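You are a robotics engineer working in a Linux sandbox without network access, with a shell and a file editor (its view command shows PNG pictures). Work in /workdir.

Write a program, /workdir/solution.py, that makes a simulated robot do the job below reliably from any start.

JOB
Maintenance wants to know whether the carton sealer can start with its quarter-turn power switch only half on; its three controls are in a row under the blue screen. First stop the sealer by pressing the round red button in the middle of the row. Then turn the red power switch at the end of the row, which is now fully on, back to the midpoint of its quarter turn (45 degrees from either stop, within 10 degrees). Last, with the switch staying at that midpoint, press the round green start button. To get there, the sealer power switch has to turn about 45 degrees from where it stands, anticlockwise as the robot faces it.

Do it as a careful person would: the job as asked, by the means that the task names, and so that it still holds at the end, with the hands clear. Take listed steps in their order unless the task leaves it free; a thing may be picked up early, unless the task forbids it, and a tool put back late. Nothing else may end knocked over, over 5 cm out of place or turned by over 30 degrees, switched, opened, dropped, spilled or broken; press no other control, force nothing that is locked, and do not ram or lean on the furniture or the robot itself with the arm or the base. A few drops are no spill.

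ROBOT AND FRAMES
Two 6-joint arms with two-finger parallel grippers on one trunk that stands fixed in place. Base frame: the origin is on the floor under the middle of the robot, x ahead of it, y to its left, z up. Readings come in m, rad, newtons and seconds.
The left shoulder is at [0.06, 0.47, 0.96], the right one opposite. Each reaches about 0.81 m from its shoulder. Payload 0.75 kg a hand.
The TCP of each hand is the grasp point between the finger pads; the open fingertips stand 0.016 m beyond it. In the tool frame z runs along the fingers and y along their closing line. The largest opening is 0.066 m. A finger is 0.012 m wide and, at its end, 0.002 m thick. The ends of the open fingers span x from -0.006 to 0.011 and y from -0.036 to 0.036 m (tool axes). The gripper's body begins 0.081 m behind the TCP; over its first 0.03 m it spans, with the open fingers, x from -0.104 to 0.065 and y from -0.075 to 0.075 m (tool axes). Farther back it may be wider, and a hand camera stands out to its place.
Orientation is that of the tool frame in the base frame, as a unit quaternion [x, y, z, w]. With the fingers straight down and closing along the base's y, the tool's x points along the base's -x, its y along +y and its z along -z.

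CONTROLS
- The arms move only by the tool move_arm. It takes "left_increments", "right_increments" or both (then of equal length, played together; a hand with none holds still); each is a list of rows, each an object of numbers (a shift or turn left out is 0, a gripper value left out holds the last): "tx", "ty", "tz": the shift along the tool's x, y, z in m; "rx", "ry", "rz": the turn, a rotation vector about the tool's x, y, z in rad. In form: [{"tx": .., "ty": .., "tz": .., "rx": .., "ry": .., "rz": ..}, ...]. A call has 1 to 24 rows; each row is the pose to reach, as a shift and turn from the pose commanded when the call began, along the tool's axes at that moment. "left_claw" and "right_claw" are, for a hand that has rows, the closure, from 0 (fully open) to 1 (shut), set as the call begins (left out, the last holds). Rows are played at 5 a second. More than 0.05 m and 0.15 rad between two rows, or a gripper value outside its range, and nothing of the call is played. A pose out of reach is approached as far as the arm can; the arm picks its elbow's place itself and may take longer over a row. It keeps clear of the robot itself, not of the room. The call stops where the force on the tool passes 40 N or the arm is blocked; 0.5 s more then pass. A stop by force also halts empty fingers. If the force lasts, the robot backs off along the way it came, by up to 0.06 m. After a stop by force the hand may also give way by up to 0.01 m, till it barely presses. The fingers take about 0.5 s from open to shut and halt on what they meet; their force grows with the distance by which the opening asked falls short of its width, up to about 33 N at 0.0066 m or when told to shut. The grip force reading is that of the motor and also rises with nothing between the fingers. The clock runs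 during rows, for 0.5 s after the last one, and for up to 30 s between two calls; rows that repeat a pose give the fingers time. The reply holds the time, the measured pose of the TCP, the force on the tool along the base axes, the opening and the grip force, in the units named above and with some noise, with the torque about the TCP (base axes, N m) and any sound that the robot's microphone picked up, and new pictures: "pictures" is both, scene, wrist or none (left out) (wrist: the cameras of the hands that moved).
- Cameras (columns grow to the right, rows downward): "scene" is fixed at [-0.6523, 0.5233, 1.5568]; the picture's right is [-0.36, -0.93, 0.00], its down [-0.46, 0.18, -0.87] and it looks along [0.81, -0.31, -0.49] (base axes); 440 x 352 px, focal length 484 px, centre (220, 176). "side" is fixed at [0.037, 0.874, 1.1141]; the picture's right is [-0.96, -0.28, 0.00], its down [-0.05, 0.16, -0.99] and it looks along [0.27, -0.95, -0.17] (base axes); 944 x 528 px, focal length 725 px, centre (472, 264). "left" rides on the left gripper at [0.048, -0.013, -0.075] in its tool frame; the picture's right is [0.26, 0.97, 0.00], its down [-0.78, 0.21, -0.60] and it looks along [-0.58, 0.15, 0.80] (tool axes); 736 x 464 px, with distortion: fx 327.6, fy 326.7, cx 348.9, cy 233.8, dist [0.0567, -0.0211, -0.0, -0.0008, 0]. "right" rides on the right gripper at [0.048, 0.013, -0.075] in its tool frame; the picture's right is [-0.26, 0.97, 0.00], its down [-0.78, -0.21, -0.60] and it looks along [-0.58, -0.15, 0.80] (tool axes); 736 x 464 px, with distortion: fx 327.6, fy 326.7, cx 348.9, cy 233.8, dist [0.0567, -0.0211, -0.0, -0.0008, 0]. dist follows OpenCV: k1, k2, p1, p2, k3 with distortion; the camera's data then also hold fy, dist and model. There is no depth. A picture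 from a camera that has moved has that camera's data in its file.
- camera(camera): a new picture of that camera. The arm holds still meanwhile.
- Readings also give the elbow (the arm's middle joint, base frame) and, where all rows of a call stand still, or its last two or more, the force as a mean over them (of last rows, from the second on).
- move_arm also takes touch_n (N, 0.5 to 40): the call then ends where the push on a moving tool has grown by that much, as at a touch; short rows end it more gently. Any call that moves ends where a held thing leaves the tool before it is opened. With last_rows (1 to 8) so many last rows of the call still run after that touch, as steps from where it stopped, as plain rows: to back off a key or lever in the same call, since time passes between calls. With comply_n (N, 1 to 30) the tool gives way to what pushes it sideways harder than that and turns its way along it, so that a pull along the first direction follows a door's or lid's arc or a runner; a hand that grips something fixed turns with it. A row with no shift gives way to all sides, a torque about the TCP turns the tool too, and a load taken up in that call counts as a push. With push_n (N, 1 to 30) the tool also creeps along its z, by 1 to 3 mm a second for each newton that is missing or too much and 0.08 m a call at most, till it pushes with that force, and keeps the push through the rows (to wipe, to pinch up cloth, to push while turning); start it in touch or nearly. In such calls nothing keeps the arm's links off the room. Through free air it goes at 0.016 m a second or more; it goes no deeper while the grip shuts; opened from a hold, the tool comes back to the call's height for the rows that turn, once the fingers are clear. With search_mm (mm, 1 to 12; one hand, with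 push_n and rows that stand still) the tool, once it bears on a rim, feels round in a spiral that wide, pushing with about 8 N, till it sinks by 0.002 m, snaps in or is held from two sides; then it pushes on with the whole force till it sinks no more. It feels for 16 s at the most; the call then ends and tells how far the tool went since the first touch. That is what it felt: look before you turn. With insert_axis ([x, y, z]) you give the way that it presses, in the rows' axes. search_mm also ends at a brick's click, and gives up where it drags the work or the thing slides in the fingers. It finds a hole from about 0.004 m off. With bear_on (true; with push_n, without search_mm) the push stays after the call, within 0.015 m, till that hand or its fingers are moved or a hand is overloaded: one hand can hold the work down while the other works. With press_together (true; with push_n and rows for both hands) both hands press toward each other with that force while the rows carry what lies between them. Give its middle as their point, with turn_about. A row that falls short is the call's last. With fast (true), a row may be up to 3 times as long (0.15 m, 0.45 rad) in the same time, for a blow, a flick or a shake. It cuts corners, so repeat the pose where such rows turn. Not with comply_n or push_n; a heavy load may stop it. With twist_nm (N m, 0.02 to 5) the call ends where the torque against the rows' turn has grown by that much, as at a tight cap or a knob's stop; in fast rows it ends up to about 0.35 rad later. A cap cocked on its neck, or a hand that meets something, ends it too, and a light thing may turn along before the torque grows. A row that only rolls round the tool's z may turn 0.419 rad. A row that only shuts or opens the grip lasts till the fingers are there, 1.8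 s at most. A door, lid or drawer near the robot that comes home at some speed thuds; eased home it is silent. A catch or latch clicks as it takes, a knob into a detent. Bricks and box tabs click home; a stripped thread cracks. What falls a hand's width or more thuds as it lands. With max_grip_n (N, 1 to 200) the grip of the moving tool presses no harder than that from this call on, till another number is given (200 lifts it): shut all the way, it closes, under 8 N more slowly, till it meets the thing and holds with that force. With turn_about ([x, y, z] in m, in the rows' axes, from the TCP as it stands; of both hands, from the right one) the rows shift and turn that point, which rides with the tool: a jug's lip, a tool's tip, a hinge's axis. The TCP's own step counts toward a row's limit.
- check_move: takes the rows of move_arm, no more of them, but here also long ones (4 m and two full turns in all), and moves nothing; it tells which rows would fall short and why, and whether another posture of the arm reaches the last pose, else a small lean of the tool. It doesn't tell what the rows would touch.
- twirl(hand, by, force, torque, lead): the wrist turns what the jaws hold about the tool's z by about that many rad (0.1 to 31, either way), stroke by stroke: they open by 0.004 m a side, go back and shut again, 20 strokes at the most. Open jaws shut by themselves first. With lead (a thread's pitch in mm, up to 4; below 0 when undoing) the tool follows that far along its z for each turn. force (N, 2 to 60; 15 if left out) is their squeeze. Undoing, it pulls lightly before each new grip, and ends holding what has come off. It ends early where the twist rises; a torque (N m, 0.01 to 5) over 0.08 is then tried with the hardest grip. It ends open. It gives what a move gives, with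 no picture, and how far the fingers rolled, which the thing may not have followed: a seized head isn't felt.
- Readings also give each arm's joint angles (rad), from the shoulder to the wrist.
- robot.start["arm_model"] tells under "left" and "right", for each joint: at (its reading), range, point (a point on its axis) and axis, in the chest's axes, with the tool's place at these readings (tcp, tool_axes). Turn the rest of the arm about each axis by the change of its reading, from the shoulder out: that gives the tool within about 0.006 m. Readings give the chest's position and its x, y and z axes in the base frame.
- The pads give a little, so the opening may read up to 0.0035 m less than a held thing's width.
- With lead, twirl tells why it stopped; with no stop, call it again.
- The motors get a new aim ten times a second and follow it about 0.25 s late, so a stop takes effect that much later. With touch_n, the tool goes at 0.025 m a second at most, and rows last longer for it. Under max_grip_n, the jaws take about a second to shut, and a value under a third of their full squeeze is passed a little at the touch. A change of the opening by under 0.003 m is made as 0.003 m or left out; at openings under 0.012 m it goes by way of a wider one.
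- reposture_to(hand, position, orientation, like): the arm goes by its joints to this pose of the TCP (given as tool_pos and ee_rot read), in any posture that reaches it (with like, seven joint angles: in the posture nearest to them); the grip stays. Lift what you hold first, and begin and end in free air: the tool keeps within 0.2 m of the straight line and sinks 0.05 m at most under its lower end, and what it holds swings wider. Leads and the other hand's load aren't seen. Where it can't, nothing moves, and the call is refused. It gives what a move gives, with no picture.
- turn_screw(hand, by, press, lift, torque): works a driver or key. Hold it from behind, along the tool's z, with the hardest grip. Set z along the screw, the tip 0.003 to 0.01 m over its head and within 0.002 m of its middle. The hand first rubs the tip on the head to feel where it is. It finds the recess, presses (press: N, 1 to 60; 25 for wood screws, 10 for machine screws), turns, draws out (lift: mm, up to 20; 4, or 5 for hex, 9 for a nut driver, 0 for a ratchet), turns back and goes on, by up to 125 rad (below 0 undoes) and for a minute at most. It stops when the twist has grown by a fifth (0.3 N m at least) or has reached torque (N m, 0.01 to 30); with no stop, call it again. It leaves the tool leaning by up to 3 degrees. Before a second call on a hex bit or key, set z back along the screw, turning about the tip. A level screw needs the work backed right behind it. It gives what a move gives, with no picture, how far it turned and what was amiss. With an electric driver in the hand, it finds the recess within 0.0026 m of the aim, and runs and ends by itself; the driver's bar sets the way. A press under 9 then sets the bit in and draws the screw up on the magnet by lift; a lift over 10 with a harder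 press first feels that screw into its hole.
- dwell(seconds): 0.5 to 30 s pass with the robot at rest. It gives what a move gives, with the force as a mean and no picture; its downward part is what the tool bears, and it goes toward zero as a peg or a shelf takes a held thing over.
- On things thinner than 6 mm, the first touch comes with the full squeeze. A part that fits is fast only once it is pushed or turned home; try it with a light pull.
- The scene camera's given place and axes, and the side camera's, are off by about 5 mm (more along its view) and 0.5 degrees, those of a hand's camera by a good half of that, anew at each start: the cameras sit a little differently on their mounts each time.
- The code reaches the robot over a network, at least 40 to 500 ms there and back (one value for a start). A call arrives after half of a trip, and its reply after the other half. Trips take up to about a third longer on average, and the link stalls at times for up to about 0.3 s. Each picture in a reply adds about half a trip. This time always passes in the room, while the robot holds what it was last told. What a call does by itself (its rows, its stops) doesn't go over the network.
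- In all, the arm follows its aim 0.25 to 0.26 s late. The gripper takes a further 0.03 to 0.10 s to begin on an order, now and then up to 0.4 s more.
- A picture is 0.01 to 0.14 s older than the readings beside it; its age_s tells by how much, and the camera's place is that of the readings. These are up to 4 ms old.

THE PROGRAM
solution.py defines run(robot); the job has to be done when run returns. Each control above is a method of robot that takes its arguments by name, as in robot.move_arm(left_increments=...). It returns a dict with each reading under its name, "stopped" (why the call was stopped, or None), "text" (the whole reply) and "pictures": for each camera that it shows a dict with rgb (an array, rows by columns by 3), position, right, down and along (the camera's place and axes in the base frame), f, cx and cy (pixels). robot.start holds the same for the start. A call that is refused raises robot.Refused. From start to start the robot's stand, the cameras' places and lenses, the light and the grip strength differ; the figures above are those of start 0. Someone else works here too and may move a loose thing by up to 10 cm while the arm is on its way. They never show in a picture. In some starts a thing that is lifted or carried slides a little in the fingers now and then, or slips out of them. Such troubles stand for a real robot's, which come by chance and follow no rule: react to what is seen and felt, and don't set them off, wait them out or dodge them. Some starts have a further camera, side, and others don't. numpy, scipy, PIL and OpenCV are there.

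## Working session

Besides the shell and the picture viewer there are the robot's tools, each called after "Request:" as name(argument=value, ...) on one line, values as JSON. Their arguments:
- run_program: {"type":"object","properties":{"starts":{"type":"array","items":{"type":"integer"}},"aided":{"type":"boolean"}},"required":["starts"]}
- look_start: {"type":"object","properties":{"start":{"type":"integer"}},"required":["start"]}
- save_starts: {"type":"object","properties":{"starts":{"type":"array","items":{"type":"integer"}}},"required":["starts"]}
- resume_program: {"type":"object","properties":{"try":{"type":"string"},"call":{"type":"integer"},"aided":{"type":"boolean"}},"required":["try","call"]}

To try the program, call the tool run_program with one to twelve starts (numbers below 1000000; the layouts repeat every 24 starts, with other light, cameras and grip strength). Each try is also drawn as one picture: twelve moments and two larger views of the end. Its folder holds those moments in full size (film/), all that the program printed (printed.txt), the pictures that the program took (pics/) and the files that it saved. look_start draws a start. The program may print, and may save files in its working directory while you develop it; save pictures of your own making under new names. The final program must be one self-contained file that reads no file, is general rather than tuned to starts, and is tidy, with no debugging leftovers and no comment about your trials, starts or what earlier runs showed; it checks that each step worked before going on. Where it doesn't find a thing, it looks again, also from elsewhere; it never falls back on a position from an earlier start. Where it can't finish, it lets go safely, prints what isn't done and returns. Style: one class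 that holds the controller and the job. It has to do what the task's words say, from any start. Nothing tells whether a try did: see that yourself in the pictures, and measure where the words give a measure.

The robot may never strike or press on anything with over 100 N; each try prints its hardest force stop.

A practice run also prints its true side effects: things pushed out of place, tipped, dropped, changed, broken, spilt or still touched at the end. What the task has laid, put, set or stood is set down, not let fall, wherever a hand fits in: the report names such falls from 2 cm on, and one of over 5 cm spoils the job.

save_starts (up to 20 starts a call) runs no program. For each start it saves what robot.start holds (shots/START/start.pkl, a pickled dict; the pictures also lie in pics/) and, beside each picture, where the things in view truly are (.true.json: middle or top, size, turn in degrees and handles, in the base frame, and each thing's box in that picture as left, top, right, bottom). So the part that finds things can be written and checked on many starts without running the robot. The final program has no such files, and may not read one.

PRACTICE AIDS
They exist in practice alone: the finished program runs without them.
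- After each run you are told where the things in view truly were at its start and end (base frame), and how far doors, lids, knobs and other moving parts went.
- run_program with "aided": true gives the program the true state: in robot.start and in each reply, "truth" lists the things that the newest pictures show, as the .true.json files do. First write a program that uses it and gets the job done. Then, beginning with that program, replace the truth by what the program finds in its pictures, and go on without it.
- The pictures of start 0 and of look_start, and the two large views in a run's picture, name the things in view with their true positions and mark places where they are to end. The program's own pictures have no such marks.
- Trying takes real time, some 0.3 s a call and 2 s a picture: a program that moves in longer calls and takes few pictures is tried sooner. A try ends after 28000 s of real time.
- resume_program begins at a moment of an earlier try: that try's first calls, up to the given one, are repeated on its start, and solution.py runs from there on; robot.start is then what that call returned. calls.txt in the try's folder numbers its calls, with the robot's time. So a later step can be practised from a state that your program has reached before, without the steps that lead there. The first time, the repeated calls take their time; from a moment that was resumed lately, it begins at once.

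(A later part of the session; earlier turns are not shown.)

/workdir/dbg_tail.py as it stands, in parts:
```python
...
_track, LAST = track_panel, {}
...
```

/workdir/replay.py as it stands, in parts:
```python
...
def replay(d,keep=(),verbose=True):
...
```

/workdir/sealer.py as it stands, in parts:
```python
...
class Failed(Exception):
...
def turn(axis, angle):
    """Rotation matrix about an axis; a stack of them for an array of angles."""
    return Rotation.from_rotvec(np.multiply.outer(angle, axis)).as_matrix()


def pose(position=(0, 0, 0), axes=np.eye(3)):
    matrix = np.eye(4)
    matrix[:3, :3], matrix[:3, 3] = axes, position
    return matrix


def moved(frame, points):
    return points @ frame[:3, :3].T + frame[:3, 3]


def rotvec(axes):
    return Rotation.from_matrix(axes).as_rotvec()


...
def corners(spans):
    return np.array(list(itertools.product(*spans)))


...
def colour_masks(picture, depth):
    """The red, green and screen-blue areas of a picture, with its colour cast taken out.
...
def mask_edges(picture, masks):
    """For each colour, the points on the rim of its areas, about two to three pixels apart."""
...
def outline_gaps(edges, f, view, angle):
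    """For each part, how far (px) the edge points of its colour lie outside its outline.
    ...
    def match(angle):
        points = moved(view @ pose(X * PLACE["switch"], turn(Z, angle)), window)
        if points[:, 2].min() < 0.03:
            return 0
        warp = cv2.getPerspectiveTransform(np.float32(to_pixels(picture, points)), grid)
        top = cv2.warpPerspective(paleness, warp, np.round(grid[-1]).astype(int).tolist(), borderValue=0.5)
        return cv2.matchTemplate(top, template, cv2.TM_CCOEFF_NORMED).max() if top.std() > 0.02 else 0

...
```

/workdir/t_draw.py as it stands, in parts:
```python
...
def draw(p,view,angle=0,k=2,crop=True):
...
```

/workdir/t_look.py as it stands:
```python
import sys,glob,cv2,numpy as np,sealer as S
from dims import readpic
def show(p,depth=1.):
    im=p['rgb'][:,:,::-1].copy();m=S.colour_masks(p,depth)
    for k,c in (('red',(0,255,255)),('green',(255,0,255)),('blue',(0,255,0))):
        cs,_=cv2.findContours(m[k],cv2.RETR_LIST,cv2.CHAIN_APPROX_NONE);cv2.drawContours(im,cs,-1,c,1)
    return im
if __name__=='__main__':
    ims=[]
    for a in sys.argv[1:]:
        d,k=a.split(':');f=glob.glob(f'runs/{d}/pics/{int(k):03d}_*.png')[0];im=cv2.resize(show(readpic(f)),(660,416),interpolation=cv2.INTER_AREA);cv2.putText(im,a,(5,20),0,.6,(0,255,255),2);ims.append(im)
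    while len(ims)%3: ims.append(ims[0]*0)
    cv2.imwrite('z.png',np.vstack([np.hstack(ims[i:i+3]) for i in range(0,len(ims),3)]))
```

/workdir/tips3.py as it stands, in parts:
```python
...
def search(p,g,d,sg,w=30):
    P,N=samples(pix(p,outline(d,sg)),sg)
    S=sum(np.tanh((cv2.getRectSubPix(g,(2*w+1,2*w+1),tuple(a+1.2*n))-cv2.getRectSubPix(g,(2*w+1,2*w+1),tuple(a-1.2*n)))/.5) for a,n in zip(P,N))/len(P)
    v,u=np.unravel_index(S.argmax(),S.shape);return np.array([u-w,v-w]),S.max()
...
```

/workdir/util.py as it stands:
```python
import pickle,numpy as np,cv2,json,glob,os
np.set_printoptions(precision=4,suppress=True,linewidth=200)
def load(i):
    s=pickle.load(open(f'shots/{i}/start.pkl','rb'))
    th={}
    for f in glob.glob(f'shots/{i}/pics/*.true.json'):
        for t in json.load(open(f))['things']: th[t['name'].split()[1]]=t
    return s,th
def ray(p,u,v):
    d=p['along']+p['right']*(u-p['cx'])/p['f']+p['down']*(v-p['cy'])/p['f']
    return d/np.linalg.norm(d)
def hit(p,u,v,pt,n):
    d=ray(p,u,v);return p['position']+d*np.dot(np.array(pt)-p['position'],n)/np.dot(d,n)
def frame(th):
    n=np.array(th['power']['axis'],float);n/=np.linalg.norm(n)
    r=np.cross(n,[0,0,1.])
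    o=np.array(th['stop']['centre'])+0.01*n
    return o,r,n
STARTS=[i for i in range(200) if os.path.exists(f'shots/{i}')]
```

```bash
cd /workdir && cat > audit.py <<'E'
import sys,glob,re,numpy as np
for d in sorted(glob.glob(f'runs/{sys.argv[1]}_*')):
    L=open(d+'/printed.txt').read().splitlines()
    t='\n'.join(L)
    F=[[float(x) for x in m.split()] for m in re.findall(r'F \[(.*?)\]',t)]
    grips=sum(1 for l in L if re.match(r'  play  3',l) and 30<float(re.search(r'gap ([-\d.]+)',l)[1])<50) if F else -1
    print(d,'none',t.count('NONE'),'nomount',t.count('NOMOUNT'),'stopped',t.count('STOPPED'),'way',t.count('another way'),'short',t.count('short by'),'heard',re.findall(r'heard: ([\w ,]+)',t),'swings',t.count('swing'),'grips',grips,'looks',t.count('look'),'Fmax',np.linalg.norm(F,axis=1).max().round() if F else '',re.findall(r'stands ([\d.]+)',t),L[-1][:30])
E
python3 audit.py 013; grep -n -v "move_to" runs/013_start1/printed.txt | cut -c1-175 | sed -n 1,125p
```

```text
runs/013_start1 none 2 nomount 0 stopped 0 way 0 short 5 heard ['click', 'click'] swings 6 grips 1 looks 31 Fmax 23.0 ['45.1', '45.8'] Done: sealer stopped, power sw
runs/013_start10 none 0 nomount 0 stopped 0 way 0 short 1 heard ['click', 'click'] swings 4 grips 1 looks 22 Fmax 33.0 ['44.9', '45.0'] Done: sealer stopped, power sw
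runs/013_start11 none 0 nomount 0 stopped 0 way 0 short 0 heard ['click', 'click'] swings 4 grips 1 looks 21 Fmax 37.0 ['45.7', '45.8'] Done: sealer stopped, power sw
runs/013_start19 none 0 nomount 0 stopped 0 way 0 short 0 heard ['click', 'click'] swings 5 grips 1 looks 23 Fmax 27.0 ['44.7', '45.0'] Done: sealer stopped, power sw
runs/013_start25 none 0 nomount 0 stopped 0 way 0 short 0 heard ['click', 'click'] swings 5 grips 1 looks 21 Fmax 20.0 ['45.0', '45.4'] Done: sealer stopped, power sw
runs/013_start29 none 0 nomount 0 stopped 0 way 0 short 0 heard ['click', 'click'] swings 5 grips 1 looks 22 Fmax 28.0 ['44.5', '44.3'] Done: sealer stopped, power sw
runs/013_start3 none 0 nomount 0 stopped 0 way 0 short 0 heard ['click', 'click'] swings 5 grips 1 looks 20 Fmax 21.0 ['44.4', '44.3'] Done: sealer stopped, power sw
runs/013_start31 none 0 nomount 0 stopped 0 way 0 short 0 heard ['click', 'click'] swings 4 grips 1 looks 20 Fmax 20.0 ['45.4', '45.0'] Done: sealer stopped, power sw
runs/013_start32 none 0 nomount 0 stopped 0 way 0 short 0 heard ['click', 'click'] swings 5 grips 1 looks 21 Fmax 24.0 ['44.6', '44.6'] Done: sealer stopped, power sw
runs/013_start33 none 0 nomount 0 stopped 0 way 0 short 0 heard ['click', 'click'] swings 4 grips 1 looks 21 Fmax 24.0 ['43.9', '43.8'] Done: sealer stopped, power sw
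runs/013_start4 none 0 nomount 0 stopped 0 way 0 short 0 heard ['click', 'click'] swings 5 grips 1 looks 22 Fmax 23.0 ['42.7', '42.4'] Done: sealer stopped, power sw
runs/013_start8 none 0 nomount 0 stopped 0 way 0 short 0 heard ['click', 'click'] swings 5 grips 1 looks 21 Fmax 28.0 ['44.1', '44.4'] Done: sealer stopped, power sw
1:panel [320.2 315.  887.7] [-100.    -0.6    0. ] left -1 [(20, 25), (20, 0), (25, 0)]
2:swing left [100.1  -4.4 160.3 107.7 -75.9 -24.5]
3:   reached [-0.1 -0.3 -0.3 -0.1  0.5  0.3] t=10.8
4:   look  ok t=10.8 tip [ 6.  27.7 85.4] p21.4 y-1.0 r1.4 off [ 2.2 -2.6  2.8] skew [-0.4  0.8 -0.3] ang 0.1 1.00 1.00 1.00 0.18 1.00 
6:  play  5 [ 2.8  5.7 19.5] [0.  0.1 0. ] -> tip [-1.4 20.2 67.5] p20.7 y-0.6 r0.9 F [4.2 7.4 3.2] gap 65.9  
7:   look  ok t=13.0 tip [-2.3 19.7 67.2] p20.4 y-0.5 r0.8 off [ 2.4 -1.7  2.2] skew [-0.4  0.4 -0.3] ang 0.1 0.90 1.00 1.00 0.23 0.00 
9:  play  6 [ 6.9 -2.2 39.4] [-0.   0.1  0. ] -> tip [-3.4 -1.3 33.6] p20.5 y-0.2 r0.1 F [-4.2  6.4  2.9] gap 65.9  
10:   lookN ok t=15.3 tip [-3.6 -1.6 33.7] p20.4 y-0.2 r-0.1 off [ 2.3 -1.6  1.9] skew [-0.2  0.4 -0.4] ang 0.1 0.46 1.00 0.61 0.25 0.00 
12:  play  4 [-2.1 -3.6  1. ] [ 0.  -0.   0.2] -> tip [-2.8 -2.  30.9] p20.5 y0.2 r-0.7 F [-8.5  1.7  3.3] gap 65.9  
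13:   lookN ok t=17.3 tip [-2.8 -1.8 29.8] p20.2 y0.0 r-0.9 off [ 3.4 -1.6  2. ] skew [ 0.   0.1 -0.6] ang 0.1 0.44 0.98 0.54 0.25 0.00 
14:  play  3 [0. 0. 0.] [0. 0. 0.] -> tip [-2.2 -2.2 30. ] p20.5 y0.1 r-1.2 F [-7.7  0.1  0.7] gap 0.0  
16:  play  6 [-5.8 -4.   8.6] [0.3 0.1 0.5] -> tip [ 0.5 -2.5 20.9] p20.7 y0.0 r-2.0 F [-5.3 -8.2  4.7] gap 0.0  
17:  play  2 [-0.6  0.   1.4] [-0. -0.  0.] -> tip [ 0.4 -2.3 19.8] p20.7 y0.0 r-2.0 F [ -2.8 -10.4   3.5] gap 0.0  
18:  play  2 [-0.6  0.   1.4] [-0. -0.  0.] -> tip [ 1.2 -1.9 18.6] p20.7 y-0.1 r-1.9 F [-4.9 -7.   4. ] gap 0.0  
19:  play  2 [-0.6  0.1  1.4] [-0. -0.  0.] -> tip [ 0.7 -2.1 16.7] p20.9 y0.0 r-2.0 F [-3.9 -9.   3.6] gap 0.0  
20:  play  2 [-0.6  0.1  1.4] [-0. -0.  0.] -> tip [ 1.1 -1.9 14.9] p20.9 y-0.1 r-1.9 F [-3.  -6.8  7.4] gap 0.0  
21:  play  2 [-0.6  0.1  1.4] [-0. -0.  0.] -> tip [ 1.2 -2.  13.8] p20.9 y-0.1 r-1.9 F [-4.5 -5.8  7.7] gap 0.0  ['heard: click']
22:  play  2 [-0.6  0.1  1.4] [-0. -0.  0.] -> tip [ 1.  -2.1 12.7] p20.9 y-0.2 r-1.8 F [-4.8 -6.5  7.9] gap 0.0  
23:  play  2 [-0.6  0.1  1.4] [-0. -0.  0.] -> tip [ 1.3 -2.  11.9] p20.9 y-0.2 r-1.8 F [-4.  -4.  13.2] gap 0.0  
24:  play  2 [-0.6  0.1  1.4] [-0. -0.  0.] -> tip [ 1.3 -2.1 11.5] p20.9 y-0.1 r-1.8 F [-5.3 -1.6 22.5] gap 0.0  
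26:  play  5 [ 5.   5.5 -8. ] [-0.8  0.1  0.7] -> tip [-0.9 -2.9 16.9] p21.1 y0.4 r-2.4 F [ 3.  -4.  -3.3] gap 0.0  
28:  play  5 [ 2.6  0.1 -6.5] [-0.  0.  0.] -> tip [-0.  -2.7 23.2] p21.0 y0.4 r-2.4 F [ 6.7 -5.5 -3.8] gap 0.0  
30:  play  5 [ 2.3 -1.1 -7.9] [ 0.5 -0.1 -0.5] -> tip [ 2.1 -2.3 31.8] p20.7 y-0.3 r-1.9 F [ 8.1 -6.5 -4.5] gap 0.0  
32:  play  6 [ -0.4   1.1 -34.3] [-0.2  0.2  0.7] -> tip [ 0.9  9.2 64.2] p21.0 y-0.1 r-2.3 F [ 10.9 -11.8  -1.6] gap 0.0  
33:  play  3 [0. 0. 0.] [0. 0. 0.] -> tip [ 0.7  9.2 64.2] p21.0 y-0.1 r-2.1 F [ 0.4 -3.6  0.7] gap 65.7  
34:The stop button clicked.
35:swing left [ 89.5   7.7 139.1 104.5 -69.6 -35.8]
36:   reached [ 0.1 -0.   0.5  0.7  0.2  0.1] t=44.2
37:   look  ok t=44.2 tip [102.9  16.9  62.1] p25.7 y0.7 r0.3 off [ 3.2 -2.   2.5] skew [-0.6  0.4 -0.1] ang 0.1 1.00 1.00 1.00 0.46 1.00 
39:  play  4 [-2.7 -3.9  0.1] [-0. -0. -0.] -> tip [107.5  18.8  60.6] p25.7 y0.6 r0.2 F [-11.5   2.2   1.3] gap 65.7  
40:   look  ok t=46.2 tip [107.6  18.9  60.7] p25.8 y0.5 r0.1 off [ 3.2 -2.1  2.6] skew [-0.6  0.5 -0.2] ang 0.2 0.90 1.00 1.00 0.44 1.00 
41:   look  ok t=46.2 tip [107.9  19.   60.4] p25.9 y0.9 r0.1 off [ 3.5 -2.5  2.8] skew [-0.6  0.6  0.2] ang 0.2 0.60 1.00 1.00 0.44 1.00 
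43:  play  7 [ 4.5  4.9 25.8] [0.  0.4 0.4] -> tip [107.5   8.2  38.3] p26.0 y0.6 r0.1 F [3.5 6.4 1.3] gap 65.7  
44:   lookN ok t=49.3 tip [107.3   7.7  38.2] p25.8 y0.7 r0.1 off [ 3.6 -2.4  2.3] skew [-0.6  0.4  0.4] ang 0.1 0.15 1.00 1.00 0.41 1.00 
46:  play  6 [-3.6 -4.8 16.1] [ 0.4 -0.1 -0.8] -> tip [107.    0.5  23. ] p25.9 y0.9 r0.2 F [-10.8   4.5   3.9] gap 65.7  
47:   lookN ok t=51.7 tip [106.9   0.3  23.3] p25.6 y0.9 r0.3 off [ 3.2 -2.3  2. ] skew [-0.7  0.1  0.4] ang -0.1 0.00 0.71 0.98 0.31 1.00 
49:  play  5 [-1.5  0.1 13.1] [-0. -0.  0.] -> tip [106.4  -3.9  11. ] p25.7 y0.8 r0.2 F [-11.5   4.7   4.4] gap 65.7  
50:   lookN ok t=53.8 tip [106.2  -4.1  11.1] p25.4 y0.9 r0.1 off [ 3.  -2.2  1.8] skew [-0.5 -0.2  0.5] ang -0.1 0.00 0.68 0.95 0.03 1.00 
51:  play  3 [0. 0. 0.] [0. 0. 0.] -> tip [105.7  -4.7  10.9] p25.4 y1.1 r0.2 F [-10.5   6.1   3.6] gap 39.9  
52:   lookN ok t=56.0 tip [105.6  -4.6  10.6] p25.1 y1.3 r0.2 off [ 3.3 -2.1  1.8] skew [-0.4 -0.5  0.6] ang 0.2 0.00 1.00 0.95 0.01 1.00 
54:  play  7 [-1.6  5.7 -1.6] [  6.7   0.4 -15. ] -> tip [106.9  -4.2  10.3] p24.0 y-6.0 r15.6 F [11.2 -6.5 -1.3] gap 39.9  
55:   lookN ok t=58.6 tip [106.8  -4.7   9.9] p23.9 y-6.2 r15.6 off [ 3.6 -2.   1.3] skew [-0.4 -0.5  0.4] ang 15.7 0.00 0.15 0.96 0.07 1.00 
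57:  play  7 [-1.3  1.1 -0. ] [  6.8  -0.5 -13.9] -> tip [108.4  -3.9   9.8] p21.1 y-12.8 r31.3 F [11.1 -8.1 -4.1] gap 39.9  
58:   lookN ok t=61.1 tip [108.5  -4.5   9.7] p21.4 y-12.7 r30.8 off [ 3.8 -2.2  0.9] skew [ 0.1 -0.3  0.4] ang 30.8 0.00 0.16 0.98 0.03 1.00 
60:  play  7 [4.4 4.7 1.4] [  5.6   0.4 -11.8] -> tip [109.7  -3.6   9.5] p17.6 y-17.7 r44.8 F [ 5.2  7.2 -1.9] gap 39.9  
61:   lookN ok t=63.7 tip [109.6  -3.9  10.3] p17.4 y-17.3 r45.0 off [ 2.9 -2.1  0.5] skew [-0.1 -0.5  0.7] ang 45.0 0.00 0.06 1.00 0.00 1.00 
62:  play  3 [0. 0. 0.] [0. 0. 0.] -> tip [109.5  -3.9  10.4] p17.4 y-17.3 r45.2 F [-2.9  2.9 -1. ] gap 65.7  
64:  play  4 [ 1.2  0.6 -4.6] [-0.2 -0.2  0.1] -> tip [108.9  -5.2  15.2] p17.4 y-17.2 r45.5 F [ 3.3  3.5 -3.6] gap 65.7  
66:  play  5 [-0.1 -5.1 -7.5] [ 0.6 -0.2 -0.3] -> tip [108.6  -5.5  21.9] p17.7 y-17.0 r45.0 F [  9.3 -11.   -4.7] gap 65.7  
68:  play  5 [ 3.1 -1.5 -7.9] [ 0.4  0.  -0. ] -> tip [109.8  -3.7  30.6] p17.3 y-17.3 r44.7 F [ 11.1 -11.   -3.3] gap 65.7  
70:  play  6 [  0.2   0.3 -34.5] [-0.1  0.1  0. ] -> tip [99.5  7.3 62.5] p17.1 y-17.7 r45.2 F [ 10.2 -11.9  -2. ] gap 65.7  
71:   look  ok t=73.2 tip [99.7  7.9 63.5] p18.2 y-19.1 r45.6 off [ 2.1 -2.   1.3] skew [-0.5  0.8 -0.3] ang 45.3 0.00 0.76 1.00 0.18 1.00 
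72:The switch stands 45.1 degrees back from fully on.
73:swing left [ 85.7  -0.4 160.4 116.3 -79.1 -19.1]
74:   reached [ 0.3  0.  -0.4 -0.2 -0.1  0.4] t=78.5
75:   look  ok t=78.5 tip [-74.5  21.2  61.8] p19.6 y25.0 r1.2 off [ 2.7 -4.7  3. ] skew [-0.6  0.4  0.5] ang 45.3 0.63 0.80 0.00 0.20 0.00 
77:  play  4 [1.7 5.8 1.9] [ 0.3 -0.  -0.9] -> tip [-82.9  18.2  63.6] p19.6 y25.7 r1.7 F [ 6.1  8.5 -1.2] gap 65.7  
78:   look  ok t=80.4 tip [-83.7  18.8  64.8] p20.6 y26.4 r0.6 off [ 1.7 -4.1  3.8] skew [-0.2  1.7  0.8] ang 45.3 0.96 0.63 0.00 0.16 0.00 
80:  play  6 [ 5.6  4.4 42.5] [-0.1 -0.1  0.3] -> tip [-102.8   -0.3   32.2] p20.6 y25.9 r0.3 F [6.2 7.1 0.8] gap 65.7  
81:   lookN NONE t=82.8 tip [-102.8   -0.3   32.2] p20.6 y25.9 r0.3 off [ 1.7 -4.1  3.8] skew [-0.2  1.7  0.8] ang 45.3 0.38 0.00 0.00 0.22 0.00 
83:  play  4 [ 0.1  2.6 -5.6] [-0.1 -0.5  0. ] -> tip [-103.1   -0.1   36.9] p20.3 y26.0 r-0.1 F [ 6.3  0.4 -4.1] gap 65.7  
85:  play  5 [ 0.2  1.7 -6.8] [ 0.4  0.3 -1.1] -> tip [-103.5    0.6   40.4] p20.4 y26.4 r0.0 F [  5.1 -10.9  -4.1] gap 65.7  ["left hand out of reach, approached as far as th
87:  play  6 [ 4.2  4.9 -9.7] [ 0.4  0.2 -0.1] -> tip [-103.7    0.6   40.5] p20.4 y26.4 r0.0 F [ 5.  -9.9 -2.7] gap 65.7  ["left hand out of reach, approached as far as the a
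89:  play  7 [  3.5  -1.4 -42.5] [-0.2  1.1  0.5] -> tip [-96.5   5.   53.1] p20.6 y26.8 r-1.1 F [ -4.5 -12.6  -0.9] gap 65.7  ["left hand out of reach, approached as far as t
90:  play  3 [0. 0. 0.] [0. 0. 0.] -> tip [-95.9   5.1  53.1] p20.6 y26.8 r-0.9 F [ -4.5 -12.8  -1.1] gap 65.7  
91:swing left [ 83.2  -7.6 161.5 115.7 -76.4 -25. ]
92:   reached [-0.2  0.9  0.8 -0.1  0.7  0.3] t=93.0
93:   look  ok t=93.0 tip [-86.4  19.4  61.4] p25.2 y25.8 r-1.1 off [ 1.8 -4.4  4.1] skew [-0.3  1.9  1.2] ang 45.3 1.00 0.70 0.00 0.16 0.00 
95:  play  4 [ -7.4  -0.1 -15.3] [-0.3 -0.2 -1.7] -> tip [-81.1  33.1  71.1] p24.7 y26.2 r0.5 F [ -2.4 -12.7  -2.9] gap 65.7  
96:   look  ok t=94.9 tip [-81.   33.1  70.1] p24.2 y25.9 r0.7 off [ 2.6 -4.5  3.9] skew [-0.2  1.3  1. ] ang 45.3 1.00 0.63 0.00 0.19 0.00 
98:  play  4 [ 7.5  8.5 18.3] [-1.2 -0.7  0.1] -> tip [-89.2  22.1  61.9] p23.9 y26.7 r1.4 F [4.5 8.4 3.2] gap 65.7  
99:   look  ok t=97.0 tip [-90.1  22.1  62.6] p24.3 y26.1 r1.2 off [ 1.9 -3.5  4. ] skew [-0.3  1.7  0.3] ang 45.3 1.00 0.48 0.00 0.16 0.00 
101:  play  4 [ -2.  -12.2  -4.5] [ 0.1 -0.2 -0.3] -> tip [-82.   23.9  61.1] p24.3 y26.0 r1.2 F [-10.7   2.6   1.2] gap 65.7  
102:   look  ok t=99.1 tip [-81.2  23.5  60.9] p23.9 y26.8 r1.3 off [ 2.2 -4.4  3.4] skew [-0.2  1.3  1.1] ang 45.3 0.94 0.61 0.00 0.18 0.00 
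104:  play  6 [ 9.5 12.7 43.4] [-0.1  0.2  0.6] -> tip [-102.7   -0.2   32. ] p23.9 y27.0 r1.1 F [6.6 6.4 0.3] gap 65.7  
105:   lookN NONE t=101.4 tip [-102.7   -0.2   32. ] p23.9 y27.0 r1.1 off [ 2.2 -4.4  3.4] skew [-0.2  1.3  1.1] ang 45.3 0.49 0.00 0.00 0.30 0.00 
107:  play  4 [-0.1  2.4 -6. ] [ 0.  -0.2 -0.7] -> tip [-103.2   -1.1   37.7] p23.9 y27.0 r1.1 F [ 7.2 -8.1 -5.8] gap 65.7  
109:  play  5 [ 2.4  3.1 -5.7] [-0.   0.   0.3] -> tip [-103.4   -0.6   44.8] p23.7 y27.1 r0.9 F [  7.5 -11.3  -5.1] gap 65.7  
111:  play  5 [ 2.3  2.6 -6.3] [ 0.1  0.2 -0.7] -> tip [-103.5   -0.9   47.9] p23.9 y26.9 r1.4 F [  8.1 -12.4  -5.1] gap 65.7  ["left hand out of reach, approached as far as t
113:  play  6 [  2.   -3.5 -41.2] [ 0.1  0.8 -0.1] -> tip [-92.5  10.3  73. ] p24.2 y27.3 r0.9 F [ -4.  -12.9  -3.2] gap 65.7  ["left hand out of reach, approached as far as t
114:  play  3 [0. 0. 0.] [0. 0. 0.] -> tip [-92.   10.5  73.2] p24.3 y27.2 r1.0 F [ -2.5 -11.8  -2.8] gap 65.7  
115:swing left [ 83.3  -8.3 161.7 115.9 -76.3 -25.8]
116:   reached [0.4 0.8 0.7 0.6 0.  0. ] t=111.8
117:   look  ok t=111.8 tip [-87.1  20.6  64.2] p25.3 y26.0 r-1.9 off [ 1.2 -4.4  4. ] skew [-0.2  1.9  1.1] ang 45.3 1.00 0.68 0.00 0.17 0.00 
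119:  play  4 [-11.4  -5.5  -2. ] [-0.9 -2.2 -0. ] -> tip [-82.8  31.2  59.1] p23.4 y26.6 r-1.9 F [ -4.7 -10.2   1.2] gap 65.7  
120:   look  ok t=113.7 tip [-83.5  31.   57.7] p23.0 y25.9 r-1.7 off [ 2.3 -3.6  3.8] skew [-0.2  1.4  0.5] ang 45.3 1.00 0.53 0.00 0.17 0.00 
122:  play  4 [21.2  9.8 -7.7] [-0.2  1.7  1.8] -> tip [-79.8  18.5  74.1] p24.8 y25.4 r-1.9 F [ 4.   7.2 -1.6] gap 65.7  
123:   look  ok t=115.6 tip [-77.7  19.4  74.8] p25.2 y26.6 r-2.2 off [ 1.8 -5.9  4.8] skew [-0.2  1.9  1.6] ang 45.3 0.94 1.00 0.00 0.16 0.00 
125:  play  4 [-12.4  -3.    9.8] [ 0.9  0.5 -1.4] -> tip [-81.4  24.9  61.2] p25.5 y26.6 r-1.7 F [12.5 -7.3  2. ] gap 65.7  
126:   look  ok t=117.5 tip [-82.5  24.1  60.6] p25.1 y26.1 r-1.4 off [ 2.3 -4.7  3.8] skew [-0.2  1.4  1.2] ang 45.3 1.00 0.69 0.00 0.16 0.00 
128:  play  6 [10.4  8.7 41.7] [-0.5 -0.2  1.2] -> tip [-102.6    0.    32.3] p25.0 y25.7 r-1.5 F [5.5 7.3 1. ] gap 65.7  
129:   lookN ok t=119.9 tip [-104.5   -1.3   33.6] p25.2 y25.2 r-1.3 off [ 0.9 -2.6  2.6] skew [-0.5  1.6  0.7] ang 45.3 0.70 0.00 0.00 0.20 0.00 
130:  play  3 [0. 0. 0.] [0. 0. 0.] -> tip [-106.1   -2.4   33.8] p25.5 y25.4 r-1.6 F [7.1 1.3 0.6] gap 0.0  
132:  play  6 [ -7.8 -14.2   9.4] [ 0.2  0.3 -0.9] -> tip [-103.2   -0.8   20.4] p25.8 y25.6 r-1.5 F [-5.3 -1.2  7.7] gap 0.0  
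133:  play  2 [-0.6 -0.6  1.3] [-0. -0.  0.] -> tip [-103.    -0.8   18.8] p26.0 y25.6 r-1.4 F [-6.2  1.5  9.6] gap 0.0  
134:  play  2 [-0.6 -0.6  1.3] [-0. -0.  0.] -> tip [-103.    -0.8   17.9] p25.8 y25.6 r-1.3 F [-6.3  2.1  9.9] gap 0.0  
135:  play  2 [-0.6 -0.6  1.3] [-0. -0.  0.] -> tip [-103.    -0.9   16.8] p26.0 y25.6 r-1.2 F [-6.2  3.3 10.9] gap 0.0  ['heard: click']
136:  play  2 [-0.6 -0.6  1.3] [-0. -0.  0.] -> tip [-103.1   -1.    15.8] p26.0 y25.6 r-1.2 F [-6.   6.5 18.1] gap 0.0  
138:  play  4 [ 0.9  9.2 -6.5] [-0.3  0.  -0.5] -> tip [-103.7   -0.6   20.9] p26.1 y25.6 r-1.2 F [ 8.8 -9.9 -7. ] gap 0.0  
140:  play  5 [ 3.4  3.3 -5.4] [-0.1  0.   0.3] -> tip [-104.5   -1.4   28.1] p26.1 y25.7 r-1.4 F [  7.6 -10.   -7. ] gap 0.0  
142:  play  5 [ 1.9  1.5 -7.5] [ 0.2 -0.  -0.6] -> tip [-102.2    0.    35. ] p25.9 y25.4 r-0.7 F [ 7.5 -8.2 -5.4] gap 0.0  
144:  play  6 [ -0.   -5.1 -36.9] [ 0.2  0.7 -0.4] -> tip [-88.7  14.5  64.6] p26.2 y25.8 r-1.1 F [ -4.  -12.3  -1.8] gap 0.0  
145:  play  3 [0. 0. 0.] [0. 0. 0.] -> tip [-88.9  14.2  65.2] p26.3 y25.8 r-1.1 F [ 1.4 -3.6  0.3] gap 65.9  
146:The start button clicked.
147:swing left [ 87.1   4.2 139.4 105.6 -65.8 -41.2]
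148:   reached [ 0.4 -0.   0.9  0.5  0.4  0.3] t=142.1
149:   look  ok t=142.1 tip [102.4  19.6  59.3] p30.1 y-0.4 r-0.4 off [ 3.1 -2.4  3.6] skew [-0.5  1.1  0.1] ang 45.3 0.68 1.00 1.00 0.47 1.00 
151:  play  4 [-2.7 -3.3 -1.2] [-0.4  0.2 -0.2] -> tip [106.8  22.5  58.2] p30.3 y-0.0 r-0.5 F [-11.5   0.4  -0.9] gap 65.9  
152:   look  ok t=144.1 tip [107.   22.8  58.1] p30.3 y-0.1 r-0.4 off [ 3.2 -2.6  3.9] skew [-0.6  1.2  0.1] ang 45.5 0.61 1.00 1.00 0.45 1.00 
154:  play  6 [ -2.8  -0.9 -44.3] [ 0.6 -0.2 -1.1] -> tip [106.9  40.2  93. ] p29.7 y0.2 r-0.5 F [ -2.2 -10.7  -2.1] gap 65.9  
155:   look  ok t=146.5 tip [107.2  43.6  92. ] p31.3 y0.0 r-0.5 off [ 4.5 -2.9  7.6] skew [-0.7  2.7 -0. ] ang 46.0 1.00 1.00 1.00 0.48 1.00 
156:The switch stands 45.8 degrees back from fully on.
157:Done: sealer stopped, power switch half on, START pressed.
```

```bash
cd /workdir && ls runs/013_start1/pics | tr '\n' ' '; grep camera runs/013_start1/calls.txt | tr '\n' ';'
```

```text
000_left.json 000_left.png 000_right.json 000_right.png 000_scene.json 000_scene.png 000_side.json 000_side.png 009_left.json 009_left.png 012_left.json 012_left.png 014_left.json 014_left.png 016_left.json 016_left.png 041_left.json 041_left.png 043_left.json 043_left.png 044_left.json 044_left.png 047_left.json 047_left.png 049_left.json 049_left.png 051_left.json 051_left.png 054_left.json 054_left.png 056_left.json 056_left.png 059_left.json 059_left.png 061_left.json 061_left.png 069_left.json 069_left.png 075_left.json 075_left.png 077_left.json 077_left.png 079_left.json 079_left.png 089_left.json 089_left.png 091_left.json 091_left.png 094_left.json 094_left.png 096_left.json 096_left.png 098_left.json 098_left.png 108_left.json 108_left.png 110_left.json 110_left.png 113_left.json 113_left.png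 115_left.json 115_left.png 117_left.json 117_left.png 136_left.json 136_left.png 138_left.json 138_left.png 141_left.json 141_left.png 8 11.0 s camera;10 13.2 s camera;12 15.5 s camera;14 17.6 s camera;34 44.4 s camera;36 46.4 s camera;37 46.9 s camera;39 49.5 s camera;41 51.9 s camera;43 54.0 s camera;45 56.2 s camera;47 58.8 s camera;49 61.3 s camera;51 63.9 s camera;57 73.4 s camera;62 78.7 s camera;64 80.6 s camera;66 83.0 s camera;74 93.2 s camera;76 95.2 s camera;78 97.2 s camera;80 99.3 s camera;82 101.6 s camera;90 111.9 s camera;92 113.9 s camera;94 115.8 s camera;96 117.7 s camera;98 120.1 s camera;114 142.3 s camera;116 144.3 s camera;118 146.7 s camera;
```

```bash
cd /workdir && python3 t_look.py 013_start1:77 013_start1:79 013_start1:98 013_start1:117 013_start1:16 013_start1:51
```

```text
(no output)
```

View /workdir/z.png

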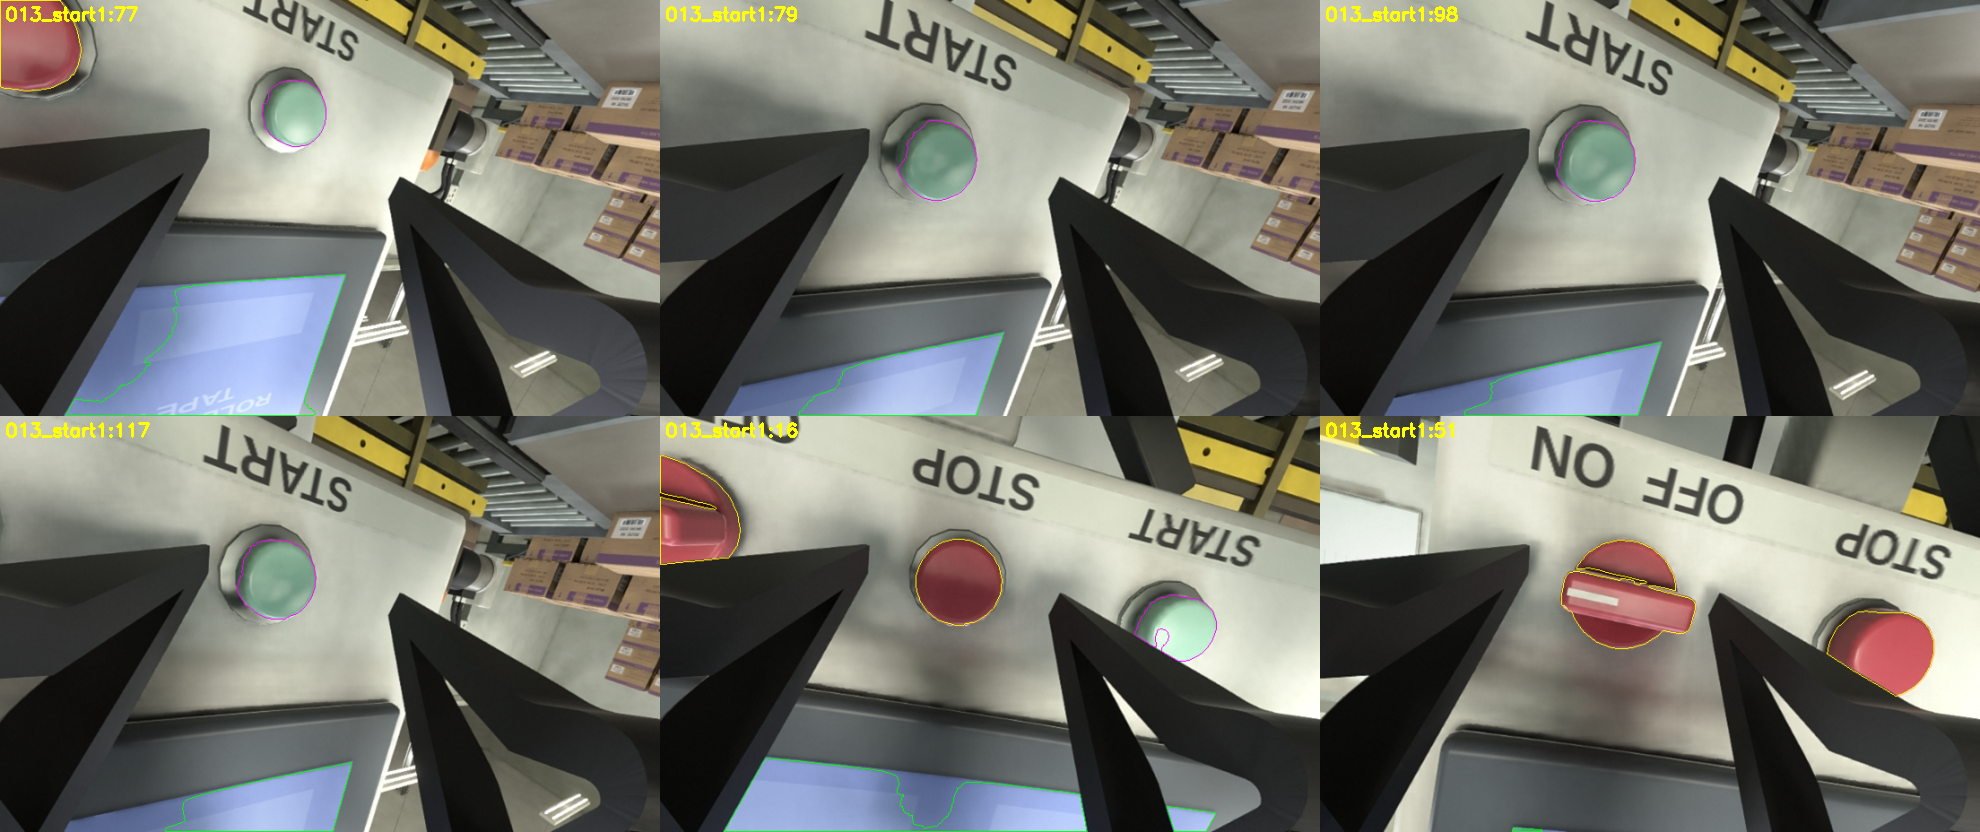

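```bash
cd /workdir && cat > z.py <<'E'
import sealer as S,numpy as np,replay,cv2,sys
from t_draw import draw
from numpy.linalg import inv
orig=S.track_panel;rec=[]
def tp(p,depth,expected,angle,spread):
    r=orig(p,depth,expected,angle,spread);rec.append((p,depth,expected,angle,spread,r));return r
S.track_panel=tp
_,out=replay.replay('013_start1',verbose=False)
ims=[]
for p,depth,expected,angle,spread,(v,ptr,seen) in rec:
    if seen['switch']<.1 and seen['stop']<.1 and len(ims)<6:
        d=inv(expected)@v;print(depth,d[:3,3]*1000,np.degrees(S.rotvec(d[:3,:3])),{k:round(float(x),2) for k,x in seen.items()})
        im=draw(p,v,angle,k=2);ims.append(im[100:928,300:960])
while len(ims)%3: ims.append(ims[0]*0)
cv2.imwrite('z.png',np.vstack([np.hstack(ims[i:i+3]) for i in range(0,len(ims),3)][:1]))
E
python3 z.py
```

```text
1.0 [-0.8  2.5 -3.2] [-0.   0.2 -0.4] {'start': 0.38, 'stop': 0.0, 'switch': 0.0, 'screen': 0.21}
0.55 [-0.9  3.1 -4. ] [ 0.   0.3 -0.3] {'start': 0.38, 'stop': 0.0, 'switch': 0.0, 'screen': 0.22}
1.0 [ 0.6  0.9 -2. ] [-0.   0.4 -0.3] {'start': 0.42, 'stop': 0.0, 'switch': 0.0, 'screen': 0.21}
0.55 [ 1.   1.6 -2.4] [0.  0.5 0.1] {'start': 0.49, 'stop': 0.0, 'switch': 0.0, 'screen': 0.3}
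1.0 [ 1.7  0.9 -2.3] [ 0.1  0.5 -0.3] {'start': 0.7, 'stop': 0.0, 'switch': 0.0, 'screen': 0.2}/workdir/t_draw.py:12: RuntimeWarning: invalid value encountered in cast
  cv2.polylines(im,[np.round(h*16).astype(np.int32)],True,(0,255,255),1,cv2.LINE_AA,4)
```

View /workdir/z.png

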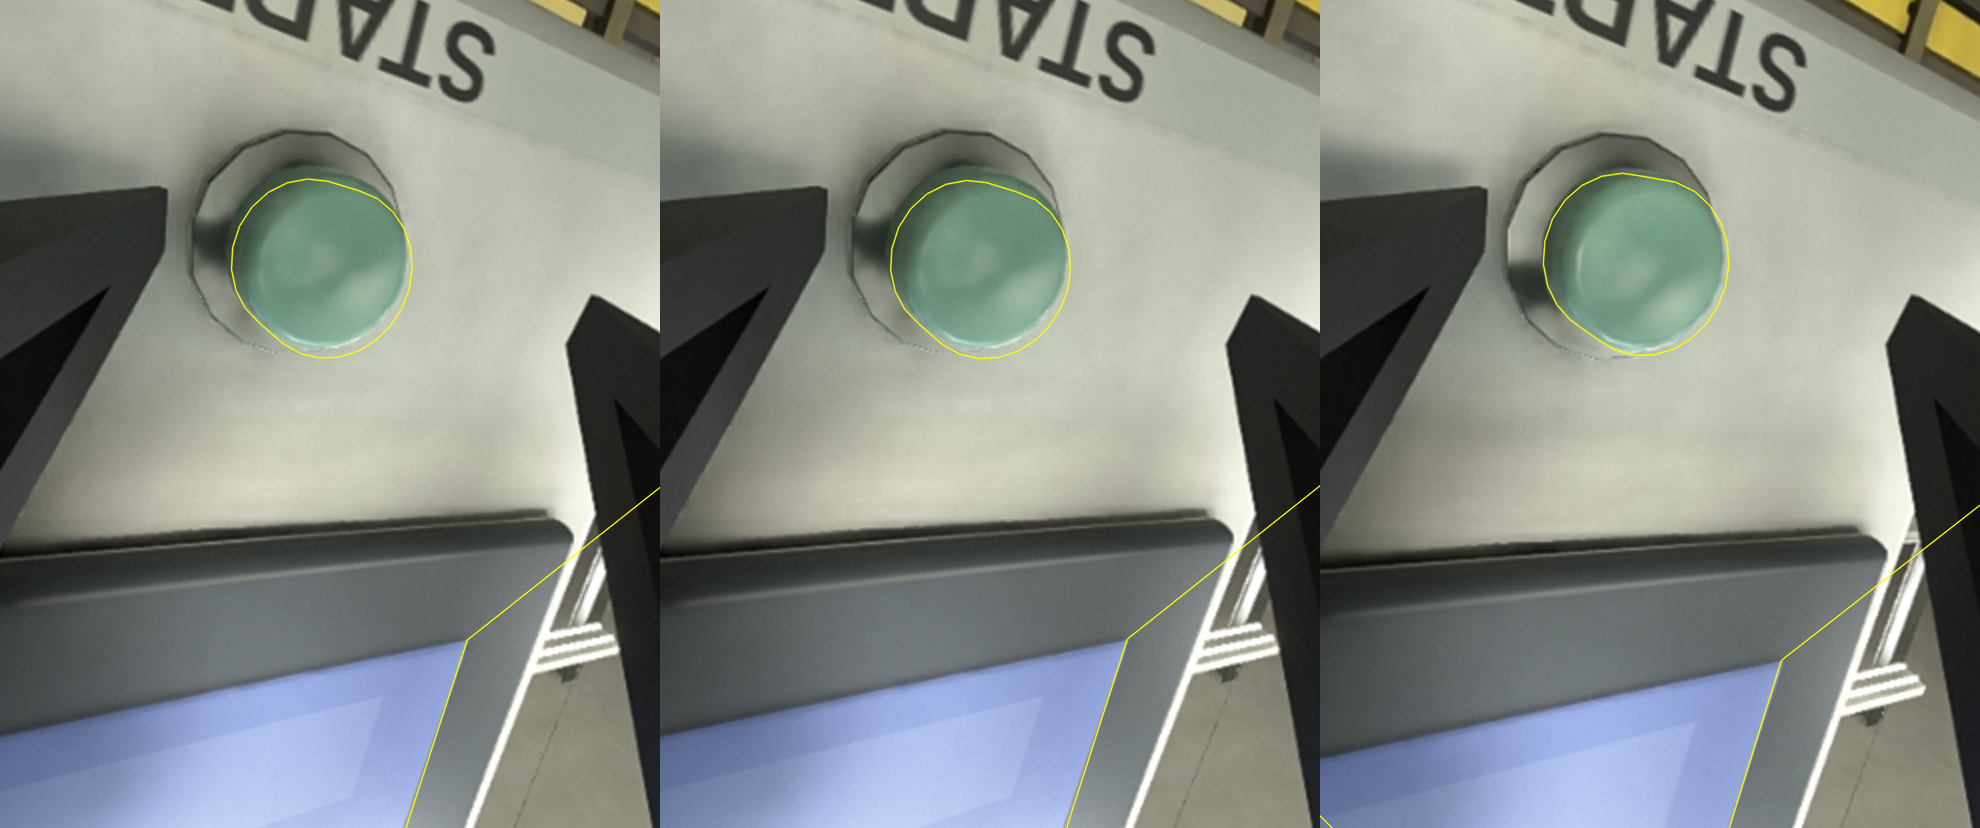

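```bash
cd /workdir && nproc && cat > collect.py <<'E'
import sealer as S,numpy as np,replay,glob,pickle,sys
from multiprocessing import Pool
def one(d):
    orig=replay._tp;rec=[]
    def tp(p,depth,expected,angle,spread):
        r=orig(p,depth,expected,angle,spread);replay.LAST['seen']=dict(r[2],pointer=r[1] is not None)
        if depth==1: rec.append(dict(d=d,edges=S.mask_edges(p,S.colour_masks(p,1.)),f=p['f'],view=r[0],angle=angle if r[1] is None else r[1],seen=r[2],near=spread[3]<.01,expected=expected))
        return r
    S.track_panel=tp;replay.replay(d,verbose=False);return rec
if __name__=='__main__':
    ds=[d[5:] for d in sorted(glob.glob('runs/013_*')+glob.glob('runs/010_start[025]'))]
    with Pool(4) as P: R=sum(P.map(one,ds),[])
    pickle.dump(R,open('fits.pkl','wb'));print(len(R))
E
time python3 collect.py
cat > ba.py <<'E'
import sealer as S,numpy as np,pickle,sys
from sealer import X,Y,Z,pose,turn,moved,corners
from scipy.spatial.transform import Rotation as Rot
np.set_printoptions(precision=2,suppress=True,linewidth=200)
R=[r for r in pickle.load(open('fits.pkl','rb')) if sorted(r['seen'][k] for k in S.PLACE)[1]>.5 or r['seen']['switch']<.1]
P0=dict(g0=15.7,gh0=3,g1=15.7,gh1=16,r0=17.3,rh0=3,r1=17.3,rh1=16,d0=19.7,dh0=0,dh1=7.5,bl=19.7,bw=5,u0=-172,u1=128,v0=96.7,v1=265.6,hs=11,bh=28,xs=-103,xw=107)
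FIX={'rh1','xs','xw'}|set(sys.argv[1:])
names=[k for k in P0 if k not in FIX];p=dict(P0)
A=np.linspace(0,2*np.pi,24,endpoint=False);RING=np.c_[np.cos(A),np.sin(A),0*A]
def parts_for(p):
    p={k:v/1000 for k,v in p.items()}
    def parts(angle):
        ring=lambda x,r,h:RING*r+X*x+Z*h
        knob=pose(X*p['xw'],turn(Z,angle))
        return {'start':[np.vstack([ring(p['xs'],p['g0'],p['gh0']),ring(p['xs'],p['g1'],p['gh1'])])],
                'stop':[np.vstack([ring(0,p['r0'],p['rh0']),ring(0,p['r1'],p['rh1'])])],
                'switch':[np.vstack([ring(p['xw'],p['d0'],p['dh0']),ring(p['xw'],p['d0'],p['dh1'])]),moved(knob,corners(((-p['bl'],p['bl']),(-p['bw'],p['bw']),(p['dh1'],p['bh']))))],
                'screen':[corners(((p['u0'],p['u1']),(p['v0'],p['v1']),(p['hs'],)))]}
    return parts
def gaps(r,view,p):
    S.panel_parts=parts_for(p);return np.concatenate(list(S.outline_gaps(r['edges'],r['f'],view,r['angle']).values()))
for r in R:
    g=S.outline_gaps(r['edges'],r['f'],r['view'],r['angle'])
    r['edges']={'green':r['edges']['green'][abs(g['start'])<12],'blue':r['edges']['blue'][abs(g['screen'])<12][::2],'red':r['edges']['red'][np.minimum(abs(g['stop']),abs(g['switch']))<12]}
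sh=lambda v,x:v@pose(x[:3],Rot.from_rotvec(x[3:]).as_matrix())
print(len(R))
for gate in (8,8,5,5,4,3,3,3):
    H=np.eye(len(names))/3**2;b=np.array([p[k]-P0[k] for k in names])/3**2;loc=[];tot=0;cnt=0
    for r in R:
        g=gaps(r,r['view'],p);w=(np.clip(1-(g/gate)**2,0,1))**2/4;tot+=(np.minimum(abs(g),3)**2).sum();cnt+=(abs(g)<1).sum()
        Jx=np.stack([(gaps(r,sh(r['view'],e),p)-g)/1e-5 for e in np.eye(6)*1e-5],1)
        Jp=np.stack([(gaps(r,r['view'],{**p,k:p[k]+.01})-g)/.01 for k in names],1)
        Hxx=Jx.T@(Jx*w[:,None])+np.diag([.015**-2]*3+[.05**-2]*3);Hxp=Jx.T@(Jp*w[:,None]);bx=Jx.T@(w*g)
        K=np.linalg.solve(Hxx,np.c_[Hxp,bx]);H+=Jp.T@(Jp*w[:,None])-Hxp.T@K[:,:-1];b+=Jp.T@(w*g)-Hxp.T@K[:,-1];loc.append(K)
    dp=-np.linalg.solve(H,b)
    for k,v in zip(names,dp): p[k]+=v
    for r,K in zip(R,loc): r['view']=sh(r['view'],-(K[:,-1]+K[:,:-1]@dp))
    print(gate,cnt,' '.join(f'{k}={p[k]:.1f}' for k in names),flush=True)
E
time python3 ba.py
```

```text
2
328
276
8 109676 g0=15.5 gh0=4.1 g1=15.8 gh1=15.3 r0=17.4 rh0=4.6 r1=17.5 d0=19.8 dh0=2.4 dh1=9.3 bl=19.6 bw=5.1 u0=-172.2 u1=128.9 v0=97.8 v1=267.0 hs=11.5 bh=30.4
8 117847 g0=15.6 gh0=4.5 g1=15.8 gh1=14.8 r0=17.4 rh0=4.7 r1=17.6 d0=19.8 dh0=2.8 dh1=9.6 bl=19.5 bw=5.2 u0=-172.2 u1=129.1 v0=98.0 v1=267.5 hs=11.8 bh=30.8
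5 117345 g0=15.7 gh0=5.0 g1=15.9 gh1=14.8 r0=17.4 rh0=4.8 r1=17.6 d0=19.8 dh0=2.9 dh1=9.8 bl=19.5 bw=5.2 u0=-172.3 u1=129.1 v0=97.8 v1=267.0 hs=12.0 bh=31.0
5 119504 g0=15.8 gh0=5.2 g1=15.9 gh1=14.9 r0=17.4 rh0=4.8 r1=17.6 d0=19.8 dh0=3.0 dh1=10.0 bl=19.5 bw=5.2 u0=-172.3 u1=129.1 v0=97.8 v1=266.9 hs=12.2 bh=31.1
4 120140 g0=15.8 gh0=5.5 g1=16.0 gh1=15.0 r0=17.4 rh0=4.8 r1=17.7 d0=19.8 dh0=3.1 dh1=10.1 bl=19.5 bw=5.2 u0=-172.4 u1=129.0 v0=97.7 v1=266.6 hs=12.3 bh=31.2
3 120916 g0=15.8 gh0=5.7 g1=16.0 gh1=15.2 r0=17.4 rh0=4.9 r1=17.7 d0=19.8 dh0=3.3 dh1=10.2 bl=19.6 bw=5.2 u0=-172.5 u1=129.0 v0=97.6 v1=266.4 hs=12.3 bh=31.3
3 121637 g0=15.9 gh0=5.9 g1=16.0 gh1=15.3 r0=17.4 rh0=4.9 r1=17.7 d0=19.7 dh0=3.3 dh1=10.3 bl=19.6 bw=5.2 u0=-172.6 u1=129.0 v0=97.6 v1=266.3 hs=12.4 bh=31.4
3 122036 g0=15.9 gh0=6.0 g1=16.0 gh1=15.4 r0=17.4 rh0=4.9 r1=17.7 d0=19.7 dh0=3.4 dh1=10.4 bl=19.6 bw=5.2 u0=-172.7 u1=129.0 v0=97.6 v1=266.2 hs=12.4 bh=31.4
real	0m44.338s
user	1m24.983s
sys	0m0.610s

real	0m30.386s
user	0m30.510s
sys	0m0.056s
```

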